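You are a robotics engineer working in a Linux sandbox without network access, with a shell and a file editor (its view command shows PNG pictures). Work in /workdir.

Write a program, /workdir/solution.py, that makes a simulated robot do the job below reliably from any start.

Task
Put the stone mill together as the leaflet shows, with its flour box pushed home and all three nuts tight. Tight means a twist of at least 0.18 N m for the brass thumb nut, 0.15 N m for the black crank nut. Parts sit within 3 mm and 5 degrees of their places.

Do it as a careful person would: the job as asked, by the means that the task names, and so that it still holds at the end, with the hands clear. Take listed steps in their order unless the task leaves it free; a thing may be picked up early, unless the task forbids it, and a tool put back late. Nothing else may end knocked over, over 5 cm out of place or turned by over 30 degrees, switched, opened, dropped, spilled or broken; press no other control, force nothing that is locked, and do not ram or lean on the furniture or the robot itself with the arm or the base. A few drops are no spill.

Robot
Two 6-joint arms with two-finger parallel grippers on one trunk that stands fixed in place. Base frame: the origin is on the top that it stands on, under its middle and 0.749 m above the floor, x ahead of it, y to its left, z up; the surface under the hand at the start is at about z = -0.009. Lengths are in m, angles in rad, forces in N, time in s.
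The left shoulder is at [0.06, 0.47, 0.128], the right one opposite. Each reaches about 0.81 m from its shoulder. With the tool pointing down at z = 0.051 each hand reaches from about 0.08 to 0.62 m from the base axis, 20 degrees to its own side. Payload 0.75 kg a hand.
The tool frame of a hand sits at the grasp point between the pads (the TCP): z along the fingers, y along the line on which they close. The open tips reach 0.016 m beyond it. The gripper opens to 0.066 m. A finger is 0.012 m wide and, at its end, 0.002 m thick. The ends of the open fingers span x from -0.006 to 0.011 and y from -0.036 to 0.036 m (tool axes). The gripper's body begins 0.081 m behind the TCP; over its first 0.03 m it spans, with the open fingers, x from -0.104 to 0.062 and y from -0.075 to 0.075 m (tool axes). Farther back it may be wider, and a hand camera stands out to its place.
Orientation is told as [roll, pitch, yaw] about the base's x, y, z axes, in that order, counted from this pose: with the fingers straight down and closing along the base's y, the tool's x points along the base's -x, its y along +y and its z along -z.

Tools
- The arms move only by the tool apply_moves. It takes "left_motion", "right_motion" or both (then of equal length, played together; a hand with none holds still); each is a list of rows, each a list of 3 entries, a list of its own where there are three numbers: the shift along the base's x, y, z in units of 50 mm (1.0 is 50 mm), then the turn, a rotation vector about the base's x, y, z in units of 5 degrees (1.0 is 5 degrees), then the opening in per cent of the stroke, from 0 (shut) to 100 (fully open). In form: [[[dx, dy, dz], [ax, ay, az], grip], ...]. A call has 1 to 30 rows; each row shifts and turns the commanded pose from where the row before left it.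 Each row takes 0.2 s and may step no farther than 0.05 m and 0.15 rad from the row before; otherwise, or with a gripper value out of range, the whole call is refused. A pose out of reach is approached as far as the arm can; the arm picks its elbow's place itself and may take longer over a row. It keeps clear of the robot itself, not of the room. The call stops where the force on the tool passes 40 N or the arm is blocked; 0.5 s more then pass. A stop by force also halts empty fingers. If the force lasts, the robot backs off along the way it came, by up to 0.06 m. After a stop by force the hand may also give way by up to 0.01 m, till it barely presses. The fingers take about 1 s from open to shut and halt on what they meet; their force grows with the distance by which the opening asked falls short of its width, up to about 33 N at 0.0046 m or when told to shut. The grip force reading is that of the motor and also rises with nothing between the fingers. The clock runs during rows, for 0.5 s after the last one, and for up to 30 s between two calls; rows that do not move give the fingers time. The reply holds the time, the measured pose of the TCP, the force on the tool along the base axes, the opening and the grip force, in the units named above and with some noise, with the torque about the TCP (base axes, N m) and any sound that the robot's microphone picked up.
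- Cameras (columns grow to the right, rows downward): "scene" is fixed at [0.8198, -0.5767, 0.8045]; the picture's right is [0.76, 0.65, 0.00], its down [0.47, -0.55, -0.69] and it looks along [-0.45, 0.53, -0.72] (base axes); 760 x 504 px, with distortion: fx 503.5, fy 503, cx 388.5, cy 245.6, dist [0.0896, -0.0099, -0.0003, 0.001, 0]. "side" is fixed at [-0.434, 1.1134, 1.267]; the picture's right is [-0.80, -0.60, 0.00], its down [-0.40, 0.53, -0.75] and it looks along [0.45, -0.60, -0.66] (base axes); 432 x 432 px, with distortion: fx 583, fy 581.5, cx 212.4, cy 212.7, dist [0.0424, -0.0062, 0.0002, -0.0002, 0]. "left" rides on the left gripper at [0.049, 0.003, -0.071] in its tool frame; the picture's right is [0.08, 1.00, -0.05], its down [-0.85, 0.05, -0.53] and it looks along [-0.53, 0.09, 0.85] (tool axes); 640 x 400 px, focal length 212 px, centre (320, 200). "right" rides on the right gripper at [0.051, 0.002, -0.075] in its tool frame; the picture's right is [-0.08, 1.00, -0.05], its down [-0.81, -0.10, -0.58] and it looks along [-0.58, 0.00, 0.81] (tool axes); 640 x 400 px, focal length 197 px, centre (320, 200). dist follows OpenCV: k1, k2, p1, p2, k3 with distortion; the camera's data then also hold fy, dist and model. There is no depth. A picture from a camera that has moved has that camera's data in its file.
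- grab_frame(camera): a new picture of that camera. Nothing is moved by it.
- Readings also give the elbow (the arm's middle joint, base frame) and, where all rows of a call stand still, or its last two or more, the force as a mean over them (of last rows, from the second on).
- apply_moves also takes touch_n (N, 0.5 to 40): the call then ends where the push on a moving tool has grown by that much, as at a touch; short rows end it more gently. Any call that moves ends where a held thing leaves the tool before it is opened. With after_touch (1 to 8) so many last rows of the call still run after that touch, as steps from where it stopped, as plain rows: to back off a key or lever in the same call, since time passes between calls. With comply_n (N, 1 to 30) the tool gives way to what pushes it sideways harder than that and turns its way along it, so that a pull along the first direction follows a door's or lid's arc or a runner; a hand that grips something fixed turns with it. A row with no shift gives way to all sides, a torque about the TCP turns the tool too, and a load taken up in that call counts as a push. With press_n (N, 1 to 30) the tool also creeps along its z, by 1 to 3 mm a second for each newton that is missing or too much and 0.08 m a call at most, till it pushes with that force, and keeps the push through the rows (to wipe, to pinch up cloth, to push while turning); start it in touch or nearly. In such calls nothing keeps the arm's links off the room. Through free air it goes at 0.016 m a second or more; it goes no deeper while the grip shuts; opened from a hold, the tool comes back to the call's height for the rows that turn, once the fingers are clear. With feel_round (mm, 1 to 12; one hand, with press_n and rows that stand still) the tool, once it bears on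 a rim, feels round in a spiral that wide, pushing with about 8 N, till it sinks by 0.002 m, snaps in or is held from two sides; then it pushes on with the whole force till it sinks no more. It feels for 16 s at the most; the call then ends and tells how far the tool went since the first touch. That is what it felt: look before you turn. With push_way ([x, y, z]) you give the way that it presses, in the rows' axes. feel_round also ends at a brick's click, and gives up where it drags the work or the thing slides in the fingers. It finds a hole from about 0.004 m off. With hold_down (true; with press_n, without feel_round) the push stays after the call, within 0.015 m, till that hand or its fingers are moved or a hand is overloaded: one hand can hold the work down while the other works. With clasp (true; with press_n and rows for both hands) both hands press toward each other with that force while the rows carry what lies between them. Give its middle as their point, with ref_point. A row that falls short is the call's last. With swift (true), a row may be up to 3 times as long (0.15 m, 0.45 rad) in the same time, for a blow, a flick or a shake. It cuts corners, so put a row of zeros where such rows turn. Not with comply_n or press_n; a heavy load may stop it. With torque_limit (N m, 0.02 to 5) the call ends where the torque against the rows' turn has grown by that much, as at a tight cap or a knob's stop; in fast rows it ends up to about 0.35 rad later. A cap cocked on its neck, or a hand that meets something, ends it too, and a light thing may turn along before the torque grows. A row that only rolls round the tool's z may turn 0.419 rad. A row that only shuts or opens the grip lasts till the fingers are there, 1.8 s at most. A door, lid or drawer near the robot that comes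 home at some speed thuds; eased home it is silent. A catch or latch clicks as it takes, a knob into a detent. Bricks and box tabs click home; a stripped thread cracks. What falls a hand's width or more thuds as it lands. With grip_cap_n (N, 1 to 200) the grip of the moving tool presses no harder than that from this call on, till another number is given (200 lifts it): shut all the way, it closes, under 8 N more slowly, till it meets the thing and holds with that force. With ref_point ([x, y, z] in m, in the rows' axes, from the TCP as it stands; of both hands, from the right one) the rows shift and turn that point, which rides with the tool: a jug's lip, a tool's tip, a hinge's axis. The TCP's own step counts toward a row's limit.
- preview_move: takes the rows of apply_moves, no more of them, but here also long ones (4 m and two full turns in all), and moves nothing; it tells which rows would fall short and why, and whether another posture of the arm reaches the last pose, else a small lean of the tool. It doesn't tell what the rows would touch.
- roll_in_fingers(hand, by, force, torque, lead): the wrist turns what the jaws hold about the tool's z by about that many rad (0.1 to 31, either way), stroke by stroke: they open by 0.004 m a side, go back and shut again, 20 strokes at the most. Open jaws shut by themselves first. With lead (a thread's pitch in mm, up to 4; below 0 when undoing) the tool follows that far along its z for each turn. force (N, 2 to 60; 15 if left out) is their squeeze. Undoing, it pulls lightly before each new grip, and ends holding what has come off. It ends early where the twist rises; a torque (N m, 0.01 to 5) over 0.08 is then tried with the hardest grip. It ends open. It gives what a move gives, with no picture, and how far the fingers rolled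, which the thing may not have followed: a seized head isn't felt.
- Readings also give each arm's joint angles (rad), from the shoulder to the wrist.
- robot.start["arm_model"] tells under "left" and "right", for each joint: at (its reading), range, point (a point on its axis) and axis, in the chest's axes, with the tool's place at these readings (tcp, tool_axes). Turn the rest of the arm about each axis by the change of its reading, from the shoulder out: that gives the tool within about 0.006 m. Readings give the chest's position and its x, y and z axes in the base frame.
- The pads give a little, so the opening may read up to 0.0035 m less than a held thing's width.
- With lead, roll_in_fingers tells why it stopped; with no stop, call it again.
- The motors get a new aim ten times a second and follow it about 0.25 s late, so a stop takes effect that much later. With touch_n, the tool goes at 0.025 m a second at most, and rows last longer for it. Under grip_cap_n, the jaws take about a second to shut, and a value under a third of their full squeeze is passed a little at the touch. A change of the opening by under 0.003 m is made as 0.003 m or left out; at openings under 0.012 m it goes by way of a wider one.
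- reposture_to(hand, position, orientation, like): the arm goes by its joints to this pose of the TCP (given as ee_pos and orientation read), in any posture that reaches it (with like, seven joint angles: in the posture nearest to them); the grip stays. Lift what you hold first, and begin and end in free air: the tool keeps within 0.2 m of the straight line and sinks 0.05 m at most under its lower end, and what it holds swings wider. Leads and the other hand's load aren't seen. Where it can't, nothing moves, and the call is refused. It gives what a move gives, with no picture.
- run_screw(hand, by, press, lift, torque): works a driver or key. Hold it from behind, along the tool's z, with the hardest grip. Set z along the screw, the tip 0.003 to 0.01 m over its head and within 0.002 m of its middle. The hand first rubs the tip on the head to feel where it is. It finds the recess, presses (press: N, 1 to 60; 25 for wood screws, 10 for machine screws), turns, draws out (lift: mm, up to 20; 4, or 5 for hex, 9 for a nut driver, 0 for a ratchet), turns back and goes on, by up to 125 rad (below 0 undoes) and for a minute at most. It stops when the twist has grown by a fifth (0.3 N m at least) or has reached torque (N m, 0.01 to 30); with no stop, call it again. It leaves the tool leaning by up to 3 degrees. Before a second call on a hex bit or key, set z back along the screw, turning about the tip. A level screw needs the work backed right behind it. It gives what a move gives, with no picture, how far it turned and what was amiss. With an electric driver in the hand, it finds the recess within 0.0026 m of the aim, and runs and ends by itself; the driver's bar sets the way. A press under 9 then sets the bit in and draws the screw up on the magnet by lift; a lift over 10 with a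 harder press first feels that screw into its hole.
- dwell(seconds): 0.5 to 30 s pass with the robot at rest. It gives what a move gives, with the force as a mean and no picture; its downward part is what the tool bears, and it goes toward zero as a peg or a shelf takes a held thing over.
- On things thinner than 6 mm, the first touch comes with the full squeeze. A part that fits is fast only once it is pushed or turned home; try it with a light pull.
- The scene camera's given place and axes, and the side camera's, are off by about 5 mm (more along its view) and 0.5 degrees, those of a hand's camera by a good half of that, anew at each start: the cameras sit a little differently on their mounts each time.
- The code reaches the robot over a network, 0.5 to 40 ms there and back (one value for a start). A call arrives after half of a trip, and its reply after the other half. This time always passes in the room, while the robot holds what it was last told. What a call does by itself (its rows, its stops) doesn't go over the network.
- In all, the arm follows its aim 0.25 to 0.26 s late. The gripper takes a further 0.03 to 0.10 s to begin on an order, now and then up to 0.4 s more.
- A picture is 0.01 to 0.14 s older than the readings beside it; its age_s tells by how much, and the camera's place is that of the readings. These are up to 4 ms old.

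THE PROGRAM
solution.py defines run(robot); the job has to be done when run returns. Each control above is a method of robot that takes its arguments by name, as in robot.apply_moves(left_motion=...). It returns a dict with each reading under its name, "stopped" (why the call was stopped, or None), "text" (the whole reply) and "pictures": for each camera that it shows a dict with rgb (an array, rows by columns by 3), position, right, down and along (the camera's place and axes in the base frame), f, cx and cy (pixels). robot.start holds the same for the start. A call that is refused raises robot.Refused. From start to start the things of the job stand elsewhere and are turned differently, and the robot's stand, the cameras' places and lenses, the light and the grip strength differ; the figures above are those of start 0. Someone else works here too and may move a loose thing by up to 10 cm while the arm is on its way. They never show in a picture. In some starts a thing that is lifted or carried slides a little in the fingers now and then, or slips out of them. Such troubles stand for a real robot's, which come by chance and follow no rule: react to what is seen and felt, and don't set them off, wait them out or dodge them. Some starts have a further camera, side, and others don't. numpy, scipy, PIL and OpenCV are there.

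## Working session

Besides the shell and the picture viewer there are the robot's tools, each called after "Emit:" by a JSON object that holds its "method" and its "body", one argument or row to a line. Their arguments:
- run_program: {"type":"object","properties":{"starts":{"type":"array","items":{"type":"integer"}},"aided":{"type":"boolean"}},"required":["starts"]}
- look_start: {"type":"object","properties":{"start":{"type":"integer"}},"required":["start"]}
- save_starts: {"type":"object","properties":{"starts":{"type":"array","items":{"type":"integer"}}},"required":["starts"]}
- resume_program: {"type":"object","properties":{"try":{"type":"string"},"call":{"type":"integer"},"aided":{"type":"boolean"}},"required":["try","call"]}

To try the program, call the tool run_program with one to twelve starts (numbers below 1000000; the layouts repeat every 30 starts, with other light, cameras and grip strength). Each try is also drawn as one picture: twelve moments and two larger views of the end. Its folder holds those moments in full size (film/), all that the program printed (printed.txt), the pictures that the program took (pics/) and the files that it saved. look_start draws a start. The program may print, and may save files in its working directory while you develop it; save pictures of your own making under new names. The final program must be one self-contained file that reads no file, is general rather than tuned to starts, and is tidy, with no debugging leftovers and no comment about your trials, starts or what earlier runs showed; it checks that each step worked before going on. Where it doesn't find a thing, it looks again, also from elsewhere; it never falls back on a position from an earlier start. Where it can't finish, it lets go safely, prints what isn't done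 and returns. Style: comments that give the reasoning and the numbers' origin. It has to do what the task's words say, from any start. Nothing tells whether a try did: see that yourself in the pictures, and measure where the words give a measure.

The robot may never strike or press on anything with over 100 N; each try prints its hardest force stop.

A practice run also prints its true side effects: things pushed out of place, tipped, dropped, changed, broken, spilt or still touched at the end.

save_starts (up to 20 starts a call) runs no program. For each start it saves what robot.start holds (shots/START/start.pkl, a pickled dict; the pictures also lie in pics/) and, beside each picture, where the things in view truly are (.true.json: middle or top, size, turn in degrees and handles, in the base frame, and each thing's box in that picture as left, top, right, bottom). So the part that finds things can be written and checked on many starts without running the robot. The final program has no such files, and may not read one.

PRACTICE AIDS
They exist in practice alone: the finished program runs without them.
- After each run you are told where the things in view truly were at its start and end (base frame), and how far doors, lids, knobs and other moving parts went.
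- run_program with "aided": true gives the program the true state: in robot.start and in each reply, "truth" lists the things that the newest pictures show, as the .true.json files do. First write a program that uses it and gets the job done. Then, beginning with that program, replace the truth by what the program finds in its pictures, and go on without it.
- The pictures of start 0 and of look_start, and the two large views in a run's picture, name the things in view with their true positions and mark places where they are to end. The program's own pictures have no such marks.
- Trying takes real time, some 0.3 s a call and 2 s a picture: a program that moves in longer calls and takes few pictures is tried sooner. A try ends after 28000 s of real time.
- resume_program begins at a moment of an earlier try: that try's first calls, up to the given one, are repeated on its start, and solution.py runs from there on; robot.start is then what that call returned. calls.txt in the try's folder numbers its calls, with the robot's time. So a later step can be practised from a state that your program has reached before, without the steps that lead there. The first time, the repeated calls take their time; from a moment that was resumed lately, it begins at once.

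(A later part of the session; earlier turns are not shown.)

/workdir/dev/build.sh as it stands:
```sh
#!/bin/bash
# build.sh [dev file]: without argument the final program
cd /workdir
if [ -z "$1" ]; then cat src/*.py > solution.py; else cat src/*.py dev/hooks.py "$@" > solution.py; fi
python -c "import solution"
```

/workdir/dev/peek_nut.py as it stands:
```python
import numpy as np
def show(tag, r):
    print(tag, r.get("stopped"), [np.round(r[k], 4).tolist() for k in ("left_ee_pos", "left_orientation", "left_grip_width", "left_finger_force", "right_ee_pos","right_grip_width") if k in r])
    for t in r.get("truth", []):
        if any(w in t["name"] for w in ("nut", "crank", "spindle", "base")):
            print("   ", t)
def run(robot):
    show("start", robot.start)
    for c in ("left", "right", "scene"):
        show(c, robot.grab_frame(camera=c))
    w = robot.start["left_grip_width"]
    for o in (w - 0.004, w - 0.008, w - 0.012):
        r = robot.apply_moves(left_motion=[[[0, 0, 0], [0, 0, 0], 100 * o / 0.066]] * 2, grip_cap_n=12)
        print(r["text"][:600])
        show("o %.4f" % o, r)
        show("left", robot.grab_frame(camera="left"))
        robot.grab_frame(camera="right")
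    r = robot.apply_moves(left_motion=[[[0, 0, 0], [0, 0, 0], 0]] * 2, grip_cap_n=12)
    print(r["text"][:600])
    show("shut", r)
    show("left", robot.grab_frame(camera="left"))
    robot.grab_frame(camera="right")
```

```bash
cd /workdir && cat src/h_plans.py src/f_mill.py
```

```text
# ======================================================================================
# Choosing the arm, the hold and, where one move won't do, a place to set a part down
# ======================================================================================

TAKE_SPARE, DROP_SPARE = 0.016, 0.010  # the fingers' opening beyond a part's width
HOVER = 0.03                           # how far over its first gate a carried part arrives
SIGHT = turn(1, -27 * DEG)             # from the hand's camera to the fingertips, as a tool's z


@functools.cache
def hold_poses(shape, scale, hold, steepest):
    """A hold's tool poses in the part's frame, tilted about the pads by up to so many degrees."""
    about, slant, flip, tilt = np.radians(combinations(hold.turns, hold.slants, [0, 180],
                                                       range(-steepest, steepest + 1, 10)))
    size = scale * MM
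    poses = (shift(hold.axis * size) @ turn(2, about) @ shift(*np.multiply(hold.point, size))
             @ turn(0, slant) @ turn(2, flip) @ turn(1, np.pi + tilt) @ shift(*-PAD))
    # Leaning fingers must not cut into a curved wall by more than the pads give.
    fingers = fingertip_shape(hold.width * scale).points[::6] * MM
    return [pose for pose in poses if shape.distance(apply(pose, fingers) / size).min() > -1.7]


def toppled(part):
    return lean(part.pose) > 45 * DEG


def grasps(part, holds=None):
    """All tool poses (in the part's frame) that hold it, with each one's width and cost. A part
    that lies flat may leave the fingertips less depth above the table."""
    steepest, backs = (160, (0, 3)) if toppled(part) else (70, (0,))
    found = [(pose @ shift(z=-back * MM), hold.width * part.scale * MM, hold.cost + back / 3)
             for hold, back in itertools.product(holds or HOLDS[part.name], backs)
             for pose in hold_poses(part.shape, part.scale, hold, steepest)]
    poses, widths, costs = map(np.array, zip(*found))
    if part.name == "spindle":  # seen along its axis, it doesn't show how it leans or is turned
        costs += 2 * np.cos(lean(poses @ SIGHT)) ** 8
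    return poses, widths, costs


def alike(name, pose):
    """All poses in which a part looks as it does in this one."""
    return pose @ turn(2, np.arange(LOOKS[name]) * 2 * np.pi / LOOKS[name])


def most_like(pose, poses):
    """The one of the poses that is turned most nearly like this one."""
    return poses[np.sum(poses[:, :3, :3] * pose[:3, :3], (1, 2)).argmax()]


def ways_to_set_down(part):
    """Upright; a toppled part also on the side that is most nearly down already."""
    models = ways_to_lie(part.name, part.scale)
    sides = [model.at(pose) for model in models for pose in alike(part.name, model.pose)
             if toppled(part) and abs(lean(pose) - 90 * DEG) < 10 * DEG]
    sides.sort(key=lambda side: -side.pose[2, :3] @ part.pose[2, :3])
    return [model for model in models if not toppled(model)] + sides[:1]


def leaning(tools):
    """The cost of a tool's lean, steep beyond 60 degrees, and of that of the camera's sight of
    the fingertips: from the side, it can't tell well how far off a held part is."""
    tool, sight = np.pi - lean(tools), np.pi - lean(tools @ SIGHT)
    return tool ** 2 + tool ** 8 + (sight / 1.25) ** 8


class Plan:
    """An arm, its tool's pose in a part's frame, the width held, and where the part is to go."""

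    def __init__(self, cost=np.inf, arm=None, grasp=None, width=None, goal=None):
        self.cost, self.arm, self.grasp, self.width, self.goal = cost, arm, grasp, width, goal


class Planner(Surveyor):
    """Costs are on one scale: an easy move costs about 2, and each drawback (a joint at its
    limit, a full reach, no room to spare, a posture that has just failed) adds up to 2."""

    def in_mill(self, place, yaw=0.0):
        """The pose for a place in the mill's frame and mm."""
        return self.base.pose @ shift(*np.multiply(place, self.scale * MM)) @ turn(2, yaw)

    def strain(self, arm, tools, way):
        """What it costs to work at tool poses and along a way from them: infinite out of reach;
        high for a leaning tool, a joint near its limit or a long reach (a soft, sticky arm)."""
        joints = arm.solve(tools)
        least = np.minimum(slack(joints), slack(arm.solve(shift(*way) @ tools)))
        cost = leaning(tools) + 2 * loads(joints)[0] + 2 * np.exp(-np.abs(least) / 0.12)
        for bad in (bad for side, bad in self.shunned if side is arm):
            cost += 2 * np.exp(-norm((joints - bad) * [2, 2, 2, 2, 2, 1]) ** 2)
        return np.where(least > 0.03, cost, np.inf)

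    def effort(self, arm, tools, openings, way, ignore, other=()):
        """The strain, and more where the open gripper has little room beside other things."""
        cost = self.strain(arm, tools, way)
        openings = np.broadcast_to(np.minimum(openings, STROKE), cost.shape)
        along = np.arange(0.003, norm(way), 0.03)
        for opening, gone in itertools.product(np.unique(openings), along):
            chosen = np.isfinite(cost) & (openings == opening)
            if chosen.any():
                poses, back = np.unique(tools[chosen].round(5), axis=0, return_inverse=True)
                room = self.room(arm, arm.solve(shift(*gone * unit(way)) @ poses), opening,
                                 ignore=ignore, floor=0.003, other=other)[back.ravel()]
                spread = 0.005 if gone < 0.01 else 0.008
                cost[chosen] += np.where(room > 0.002, 2 * np.exp(-np.abs(room) / spread), np.inf)
        return cost

    def lift_way(self, part):
        """The spindle has to come out of its block first."""
        return UP * (0.06 if part.name == "spindle" else 0.045)

    def plan(self, part, goals, way, now=None, holds=None):
        """The cheapest way to bring a part (from the pose now) to one of the goals in one move."""
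        holds, widths, extra = grasps(part, holds)
        now, best = part.pose if now is None else now, Plan()
        for arm in self.arms:
            take = self.effort(arm, now @ holds, widths + TAKE_SPARE, self.lift_way(part), [part])
            able = np.flatnonzero(np.isfinite(take))
            if len(able):
                cost = (extra + take / 2)[able] + self.effort(
                    arm, goals[:, None] @ holds[able], widths[able] + DROP_SPARE, way, [part])
                goal, k = np.unravel_index(cost.argmin(), cost.shape)
                if cost.min() < best.cost:
                    best = Plan(cost.min(), arm, holds[able[k]], widths[able[k]], goals[goal])
        return best

    def lane(self):
        """The room that the box needs in front of the mill."""
        return Body("lane", LANE, self.base.pose, self.scale)

    def free_places(self, part, model, shy_of=()):
        """Poses on the table between the arms for a part that lies like the model: two fingers'
        width from all else, and a hand's width more from the things that it is shy of."""
        x, y, z = combinations(np.arange(0.12, 0.55, 0.035), np.arange(-0.42, 0.43, 0.035),
                               [self.table + 0.005])
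        room = np.min([body.distance(np.c_[x, y, z]) - 0.02 * (body is self.base)
                       - 0.09 * (body in shy_of) for body in [*self.others(part), self.lane()]], 0)
        free = room > norm(model.to_world(model.shape.corners)[:, :2]).max() + 0.025
        looks = 1 if toppled(model) else LOOKS[part.name]
        yaws = np.radians(range(0, 360 // looks, 15 if looks > 1 else 20))
        places = shift(x[free], y[free], self.table)[:, None] @ turn(2, yaws) @ model.pose
        return places.reshape(-1, 4, 4)

    def plan_by_table(self, part, goals, way, shy_of=()):
        """A move to a free place from which the goals are reached; its cost is that of both.
        A toppled part is stood up there, or laid on its side in a handier direction."""
        holds, widths, extra = grasps(part)
        lift, best = self.lift_way(part), Plan()
        takes = [self.effort(arm, part.pose @ holds, widths + TAKE_SPARE, lift, [part]) / 2
                 for arm in self.arms]
        puts = [extra + self.effort(arm, goals[:, None] @ holds, widths + DROP_SPARE, way,
                                    [part]).min(0) for arm in self.arms]

        def roughly(places, other_ends):
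            """For each place, the cost of a move that has one end there."""
            costs = []
            for arm, known in zip(self.arms, other_ends):
                few = np.argsort(known + leaning(places[0] @ holds) / 2)[:40]
                costs.append(known[few] + self.strain(arm, places[:, None] @ holds[few], lift) / 2)
            return np.min(costs, (0, 2))

        for model in ways_to_set_down(part):
            places = self.free_places(part, model, shy_of)
            if not len(places):
                continue
            rough = roughly(places, takes) + roughly(places, puts)
            for _ in range(12):
                if rough.min() >= best.cost - 1:
                    break
                place = places[rough.argmin()]
                rough[norm(places[:, :3, 3] - place[:3, 3]) < 0.05] = np.inf
                first = self.plan(part, alike(part.name, place), lift)
                first.cost = first.cost / 2 + self.plan(part, goals, way, place).cost
                best = min(best, first, key=lambda plan: plan.cost)
        return best

    def hooks(self, part, way):
        """Points at which the shut fingertips can drag a part that way, with their costs: 3 mm
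        deep in a flat part's holes, or else just over the table behind the part."""
        top = part.shape.high[2]
        holes = [part.to_world([*hole.middle[:2], top - 3]) for hole in part.shape.holes]
        behind = part.middle - np.outer(np.arange(0, 0.12, 0.002), unit(way))
        behind = [behind[np.argmax(part.distance(behind) > gap)] for gap in (0.01, 0.03)]
        return ([(point, 0) for point in holes if top < 20 and not toppled(part)]
                + [(np.r_[point[:2], self.table + 0.002], 3) for point in behind])

    def plan_drag(self, part):
        """Where to hook a part, and where to drag it: nearer to the shoulder and into the open."""
        best, cramped = Plan(), min(gap_to(self.others(part), part) - 0.002, 0.01)
        about, tilt = np.radians(combinations(range(0, 360, 15), range(-65, 66, 10)))
        lowest = shift(-PAD[0] + 0.0049 * np.sign(tilt), 0, -0.016)  # the tips' lower corner
        for way in 0.07 * turn(2, np.arange(0, 360, 30) * DEG)[:, :3, 0]:
            gaps = [gap_to(self.others(part), part.at(shift(*share * way) @ part.pose))
                    for share in (0.3, 0.6, 1)]
            hooks = self.hooks(part, way) if min(gaps) > cramped else []
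            for (point, cost), arm in itertools.product(hooks, self.arms):
                tools = shift(*point) @ turn(2, about) @ turn(1, np.pi + tilt) @ lowest
                tips = apply(tools, gripper_balls(0)[:, :3])
                clear = np.all(part.distance(tips) > gripper_balls(0)[:, 3] - 0.003 * (not cost), 1)
                costs = np.where(clear, self.effort(arm, tools, 0, way, [part]), np.inf)
                farther = way @ unit(part.middle - arm.shoulder)
                costs += cost + 30 * farther - 40 * min(gaps[-1], 0.04)
                if costs.min() < best.cost:
                    best = Plan(costs.min(), arm, inverse(part.pose) @ tools[costs.argmin()], 0,
                                shift(*way) @ part.pose)
        return best


# ======================================================================================
# Finding the mill's base, and calibrating both arms on it
# ======================================================================================

def table_grid(cell, height):
    """Points that cover everything within reach of the arms."""
    x, y = np.meshgrid(np.arange(-0.4, 0.85, cell), np.arange(-0.9, 0.9, cell), indexing="ij")
    return np.stack([x, y, np.full_like(x, height)], -1)


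def peaks(scores, apart, least):
    """Indices of local maxima, highest first."""
    found = np.argwhere((scores == ndimage.maximum_filter(scores, apart)) & (scores > least))
    return sorted(map(tuple, found), key=lambda index: -scores[index])


class Sighting:
    """A picture of the base with the arm's readings, and where the base seems to be in it."""

    def __init__(self, arm, view):
        self.arm, self.told, self.told_pose, self.view = arm, arm.told, arm.told_pose, view

    def measure(self, base, reach=0):
        tool = self.arm.corrected(self.told, self.told_pose, self.arm.errors)
        self.view.blockers[0].pose, self.view.pose = tool, tool @ self.arm.mount
        guess = sight_search(self.view, base, reach) if reach else base.pose
        fit = fit_pose([self.view], [base.at(guess)], [0.02] * 3 + [0.1] * 3,
                       spreads=(5, 3, 2, 1.3, 0.8))
        self.base, self.scale = fit.pose, base.scale
        self.good = fit.support > 0.46 and fit.count > 150
        # No set of offsets explains the arm to better than 0.3 mm and 2 mrad.
        spread = (np.linalg.inv(fit.information + np.eye(6))
                  + np.diag([0.0003] * 3 + [0.002] * 3) ** 2)
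        self.weights = self.good * np.linalg.cholesky(np.linalg.inv(spread)).T


class MillFinder(Bench):
    """The base is screwed down and has long, clear edges, so it serves as the one reference
    for both arms and for every picture."""

    def fixed_views(self):
        blockers = [body for arm in self.arms for body in arm.bodies()] + self.fixtures
        return [View(self.robot.grab_frame(camera=name)["pictures"][name], blockers=blockers)
                for name in ("scene", "side") if name in self.robot.start["pictures"]]

    def find_base(self, views):
        """Try the base's edges on each large patch that is warmer in colour than the table."""
        grid = table_grid(0.005, 0.055)  # at about the height of its deck
        fits = []
        for view in views:
            colour = view.sample(view.project(grid))
            shown = view.shows(grid.reshape(-1, 3)).reshape(grid.shape[:2])
            warmth = (colour[..., 0] - colour[..., 2]) / (colour.sum(2) + 30)
            ahead = shown & (norm(grid[..., :2] - [0.3, 0]) < 0.35)
            if not ahead.any():
                continue
            warm = np.float32(shown & (warmth > np.median(warmth[ahead]) + 0.03))
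            patches = cv2.GaussianBlur(warm, (0, 0), 7) - cv2.GaussianBlur(warm, (0, 0), 25)
            for index in peaks(patches, 15, 0.12)[:6]:
                base = Body("base", BASE, shift(*grid[index][:2], self.table))
                poses = base.pose @ turn(2, np.arange(0, 360, 8) * DEG)
                for _, pose in search([view], base, poses, 0.05, 0.005)[:3]:
                    fits += [(fit_pose([view], [Body("base", BASE, pose, scale)],
                                       [0.02, 0.02, 0.001, 0, 0, 0.2]), scale)
                             for scale in (0.94, 0.99, 1.04)]
        fits = [(fit, scale) for fit, scale in fits if fit.count > 120 and fit.support > 0.38]
        fits.sort(key=lambda found: -found[0].support)
        return [Body("base", BASE, fit.pose, scale) for k, (fit, scale) in enumerate(fits)
                if all(norm(fit.pose[:3, 3] - other.pose[:3, 3]) > 0.05 for other, _ in fits[:k])]

    def calibrate(self, base):
        """Look at the base in many postures. That gives the joints' offsets, the cameras'
        seats, and the base's pose and size. Gives the pictures; None if it isn't the base."""
        self.mill, self.scale = [base], base.scale
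        sightings, seats = [], {arm: arm.mount for arm in self.arms}
        for arm in sorted(self.arms, key=lambda arm: norm(arm.shoulder - base.middle)):
            joints, distance = self.lookouts(arm, base.middle, (0.21, 0.26, 0.32),
                                             range(30, 90, 10), range(-180, 180, 30), 22)[:2]
            # Each posture is as unlike the earlier ones as can be: that tells the offsets apart.
            novelty, mounts = np.minimum(1, 2 - np.abs(joints[:, 5])), []
            for count in range(10):
                self.go_to_best(arm, joints, 5 * distance - novelty)
                novelty = np.minimum(novelty if count else 9,
                                     norm((joints - arm.joints) * [1, 1, 1, 1, 1, 0.4]))
                sightings.append(Sighting(arm, self.look(arm)))
                sightings[-1].measure(base, 50 if count < 3 else 20)
                mounts.append(arm.find_mount(sightings[-1].view.picture))
                seats[arm] = max(mounts, key=lambda found: found[0])[1]
                self.adjust(sightings, seats)
                if sum(not sighting.good for sighting in sightings[-count - 1:]) > 4:
                    self.park(arm)
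                    return None
            self.park(arm)
        views = [sighting.view for sighting in sightings]
        for last in (False, True):
            for sighting in sightings:
                sighting.measure(base)
            self.adjust(sightings, seats)
            placed = [view for view in views if self.anchor(view) is not None]
            if not last:
                self.find_front(placed)
        return placed

    def adjust(self, sightings, seats):
        """Least squares over all sightings so far; seats are the cameras' by the fingertips."""
        base = self.base
        start, scale = base.pose, base.scale
        # Expected sizes: of the base's error so far; then of Arm.errors and the seat's error.
        of_arm = [0.05] * 6 + [0.005] * 2 + [0.008, 0.003, 0.0015, 0.007, 0.007]
        sizes = np.r_[[0.015] * 3, 0.05, 0.04, (of_arm + [0.001] * 3 + [0.007] * 3) * 2]

        def unpack(shares):
            values = shares * sizes
            arms = {arm: (part[:13], nudged(seats[arm], part[13:]))
                    for arm, part in zip(self.arms, np.split(values[5:], 2))}
            return nudged(start, np.r_[values[:3], 0, 0, values[3]]), scale + values[4], arms

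        def misses(shares):
            pose, size, arms = unpack(shares)
            rows = [shares]
            for sighting in sightings:
                errors, mount = arms[sighting.arm]
                tool = sighting.arm.corrected(sighting.told, sighting.told_pose, errors)
                seen = inverse(tool @ mount) @ pose
                seen[:3, 3] *= sighting.scale / size
                miss = sighting.weights @ step_between(sighting.view.pose @ seen, sighting.base)
                rows.append(miss / (1 + miss @ miss / 20) ** 0.35)  # a false fit counts little
            return np.concatenate(rows)

        result = least_squares(misses, np.zeros(len(sizes)), ftol=1e-4, max_nfev=40)
        base.pose, base.scale, arms = unpack(result.x)
        self.scale, self.table = base.scale, base.pose[2, 3]
        for arm in self.arms:
            arm.errors, arm.mount = arms[arm]

    def anchor(self, view, others=()):
        """Correct a picture's camera by the mill in it; gives that correction, or None."""
        firm = [body for body in self.mill if body.name not in TURNING]
        fit = fit_pose([view], firm, [0.003] * 3 + [0.008] * 3, spreads=(4, 2.5, 1.5, 0.8),
                       others=[*others, *(body for body in self.things() if body not in firm)])
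        if fit.support < 0.3 or fit.count < 60:
            return None
        correction = self.base.pose @ inverse(fit.pose)
        view.pose = correction @ view.pose
        return correction

    def find_front(self, views):
        """But for the opening for the flour box, the base looks much the same from both sides."""
        base, evidence = self.base, 0.0
        for view, side in itertools.product(views, (-1, 1)):
            points = base.to_world(np.transpose(combinations([side * FRONT], [-41, 41],
                                                             range(12, 46, 3))))
            points = points[view.shows(points, [base])]
            if len(points):
                weight = match_edges(view, points, np.tile(UP, (len(points), 1)), 1.0)[1]
                evidence += side * np.sum(weight - 0.25)
        if evidence < 0:
            base.pose = base.pose @ shift(2 * BASE.middle[0] * self.scale * MM) @ turn(2, np.pi)
```

```bash
cd /workdir && cp dev/peek_nut.py solution.py
```

```text
(no output)
```

Emit:
{"method": "resume_program", "body": {
  "try": "037_start382",
  "call": 1069,
  "aided": true
}}

```text
start 382: the program ran to its end; ended at 2139 s after 15 calls; force stops 0; side effects: mill knob on the floor; mill spindle is still touched; mill crank is still touched; picture: runs/039_start382/film.png
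truly, at the start (base frame, m): flour box middle [0.119, 0.304, 0.013], turned -72.0 degrees; brass bush middle [0.433, -0.317, 0.005], turned 19.0 degrees; grey bed stone middle [0.177, 0.016, 0.001], turned -11.0 degrees; steel spindle middle [0.382, -0.275, 0.073], turned 55.0 degrees; beige runner stone middle [0.124, -0.283, 0.002], turned 95.0 degrees; stone casing middle [0.191, -0.173, 0.015], turned -91.0 degrees; wooden hopper middle [0.385, 0.103, 0.014], turned -110.0 degrees; black pillar middle [0.251, 0.21, 0.015], turned -143.0 degrees; black pillar middle [0.378, 0.231, 0.015], turned 82.0 degrees; green bridge middle [0.564, -0.25, -0.003], turned -164.0 degrees; orange crank middle [0.481, -0.415, 0.019], turned 85.0 degrees; brass thumb nut middle [0.337, -0.466, 0.0], turned -110.0 degrees; brass thumb nut middle [0.483, -0.123, 0.0], turned -116.0 degrees; black crank nut middle [0.077, -0.104, 0.002], turned -11.0 degrees; spindle block middle [0.382, -0.275, 0.006], turned -109.0 degrees; leaflet middle [0.621, 0.281, 0.121], turned -96.0 degrees
truly, at the end (base frame, m): flour box middle [0.325, -0.047, 0.022], turned -90.0 degrees; brass bush middle [0.346, -0.048, 0.061], turned -46.0 degrees; grey bed stone middle [0.346, -0.048, 0.069], turned -90.0 degrees; steel spindle middle [0.346, -0.048, 0.128], turned 99.0 degrees; beige runner stone middle [0.346, -0.048, 0.087], turned -166.0 degrees; stone casing middle [0.346, -0.048, 0.083], turned -90.0 degrees; wooden hopper middle [0.347, -0.048, 0.121], turned -80.0 degrees; black pillar middle [0.345, -0.106, 0.129], turned -142.0 degrees; black pillar middle [0.346, 0.01, 0.129], turned -10.0 degrees; green bridge middle [0.345, -0.049, 0.157], turned -90.0 degrees; orange crank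 middle [0.352, -0.091, 0.208], turned -81.0 degrees; brass thumb nut middle [0.345, -0.106, 0.17], turned 81.0 degrees; brass thumb nut middle [0.346, 0.01, 0.17], turned 47.0 degrees; black crank nut middle [-3.151, -0.537, -0.734], turned -179.0 degrees; spindle block middle [0.38, -0.276, 0.006], turned -109.0 degrees
, -0.0421, 0.2187]
left_orientation: [-0.019, -0.676, -0.217]
left_wrist_force: [-4.0, 7.2, 0.0]
left_mean force: [-3.73, 7.43, 0.48]
left_ft_torque: [0.27, 0.09, 0.2]
left_grip_width: 0.0
left_finger_force: 6.5
left_joint angles: [1.248, 0.553, 0.0, 0.941, -0.579, 1.29, 1.086]
left_elbow: [0.1258, 0.2721, 0.3519]
right_ee_pos: [0.3555, -0.1321, 0.2274]
right_orientation: [-0.001, 0.534, -1.514]
right_wrist_force: [-11.6, -8.2, -5.8]
right_mean force: [-11.58, -7.82, -6.06]
right_ft_torque: [0.1, -0.21, -0.15]
right_grip_width: 0.029
right_finger_force: 0.1
right_
shut None [[0.3423, -0.0421, 0.2187], [-0.019, -0.676, -0.217], 0.0, 6.5, [0.3555, -0.1321, 0.2274], 0.029]
    {'name': 'steel spindle', 'centre': [0.346, -0.048, 0.128], 'size': [0.011, 0.011, 0.154], 'yaw': 99.0, 'tilt': 1, 'foot_top_z': [0.051, 0.205]}
    {'name': 'orange crank', 'centre': [0.352, -0.091, 0.208], 'size': [0.105, 0.025, 0.054], 'yaw': -81.0, 'tilt': 6, 'foot_top_z': [0.176, 0.24]}
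    {'name': 'brass thumb nut', 'centre': [0.345, -0.106, 0.17], 'size': [0.028, 0.028, 0.016], 'yaw': 81.0, 'tilt': 0, 'foot_top_z': [0.162, 0.177]}
    {'name': 'brass thumb nut', 'centre': [0.346, 0.01, 0.17], 'size': [0.028, 0.028, 0.016], 'yaw': 47.0, 'tilt': 0, 'foot_top_z': [0.162, 0.177]}
    {'name': 'black crank nut', 'centre': [-3.151, -0.537, -0.734], 'size': [0.027, 0.027, 0.019], 'yaw': -179.0, 'tilt': 90, 'foot_top_z': [-0.751, -0.718]}
    {'name': 'spindle block', 'centre': [0.38, -0.276, 0.006], 'size': [0.062, 0.062, 0.027], 'yaw': -109.0, 'tilt': 0, 'foot_top_z': [-0.008, 0.019]}
left None []
    {'name': 'steel spindle', 'centre': [0.346, -0.048, 0.128], 'size': [0.011, 0.011, 0.154], 'yaw': 99.0, 'tilt': 1, 'foot_top_z': [0.051, 0.205]}
    {'name': 'orange crank', 'centre': [0.352, -0.091, 0.208], 'size': [0.105, 0.025, 0.054], 'yaw': -81.0, 'tilt': 6, 'foot_top_z': [0.176, 0.24]}
    {'name': 'brass thumb nut', 'centre': [0.345, -0.106, 0.17], 'size': [0.028, 0.028, 0.016], 'yaw': 81.0, 'tilt': 0, 'foot_top_z': [0.162, 0.177]}
    {'name': 'brass thumb nut', 'centre': [0.346, 0.01, 0.17], 'size': [0.028, 0.028, 0.016], 'yaw': 47.0, 'tilt': 0, 'foot_top_z': [0.162, 0.177]}
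    {'name': 'black crank nut', 'centre': [-3.151, -0.537, -0.734], 'size': [0.027, 0.027, 0.019], 'yaw': -179.0, 'tilt': 90, 'foot_top_z': [-0.751, -0.718]}
    {'name': 'spindle block', 'centre': [0.38, -0.276, 0.006], 'size': [0.062, 0.062, 0.027], 'yaw': -109.0, 'tilt': 0, 'foot_top_z': [-0.008, 0.019]}
```

```bash
cd /workdir && dev/build.sh; cmp solution.py backup/solution_batchH.py && echo restored; ls runs | tail -2
```

```text
restored
037_start384
039_start382
```

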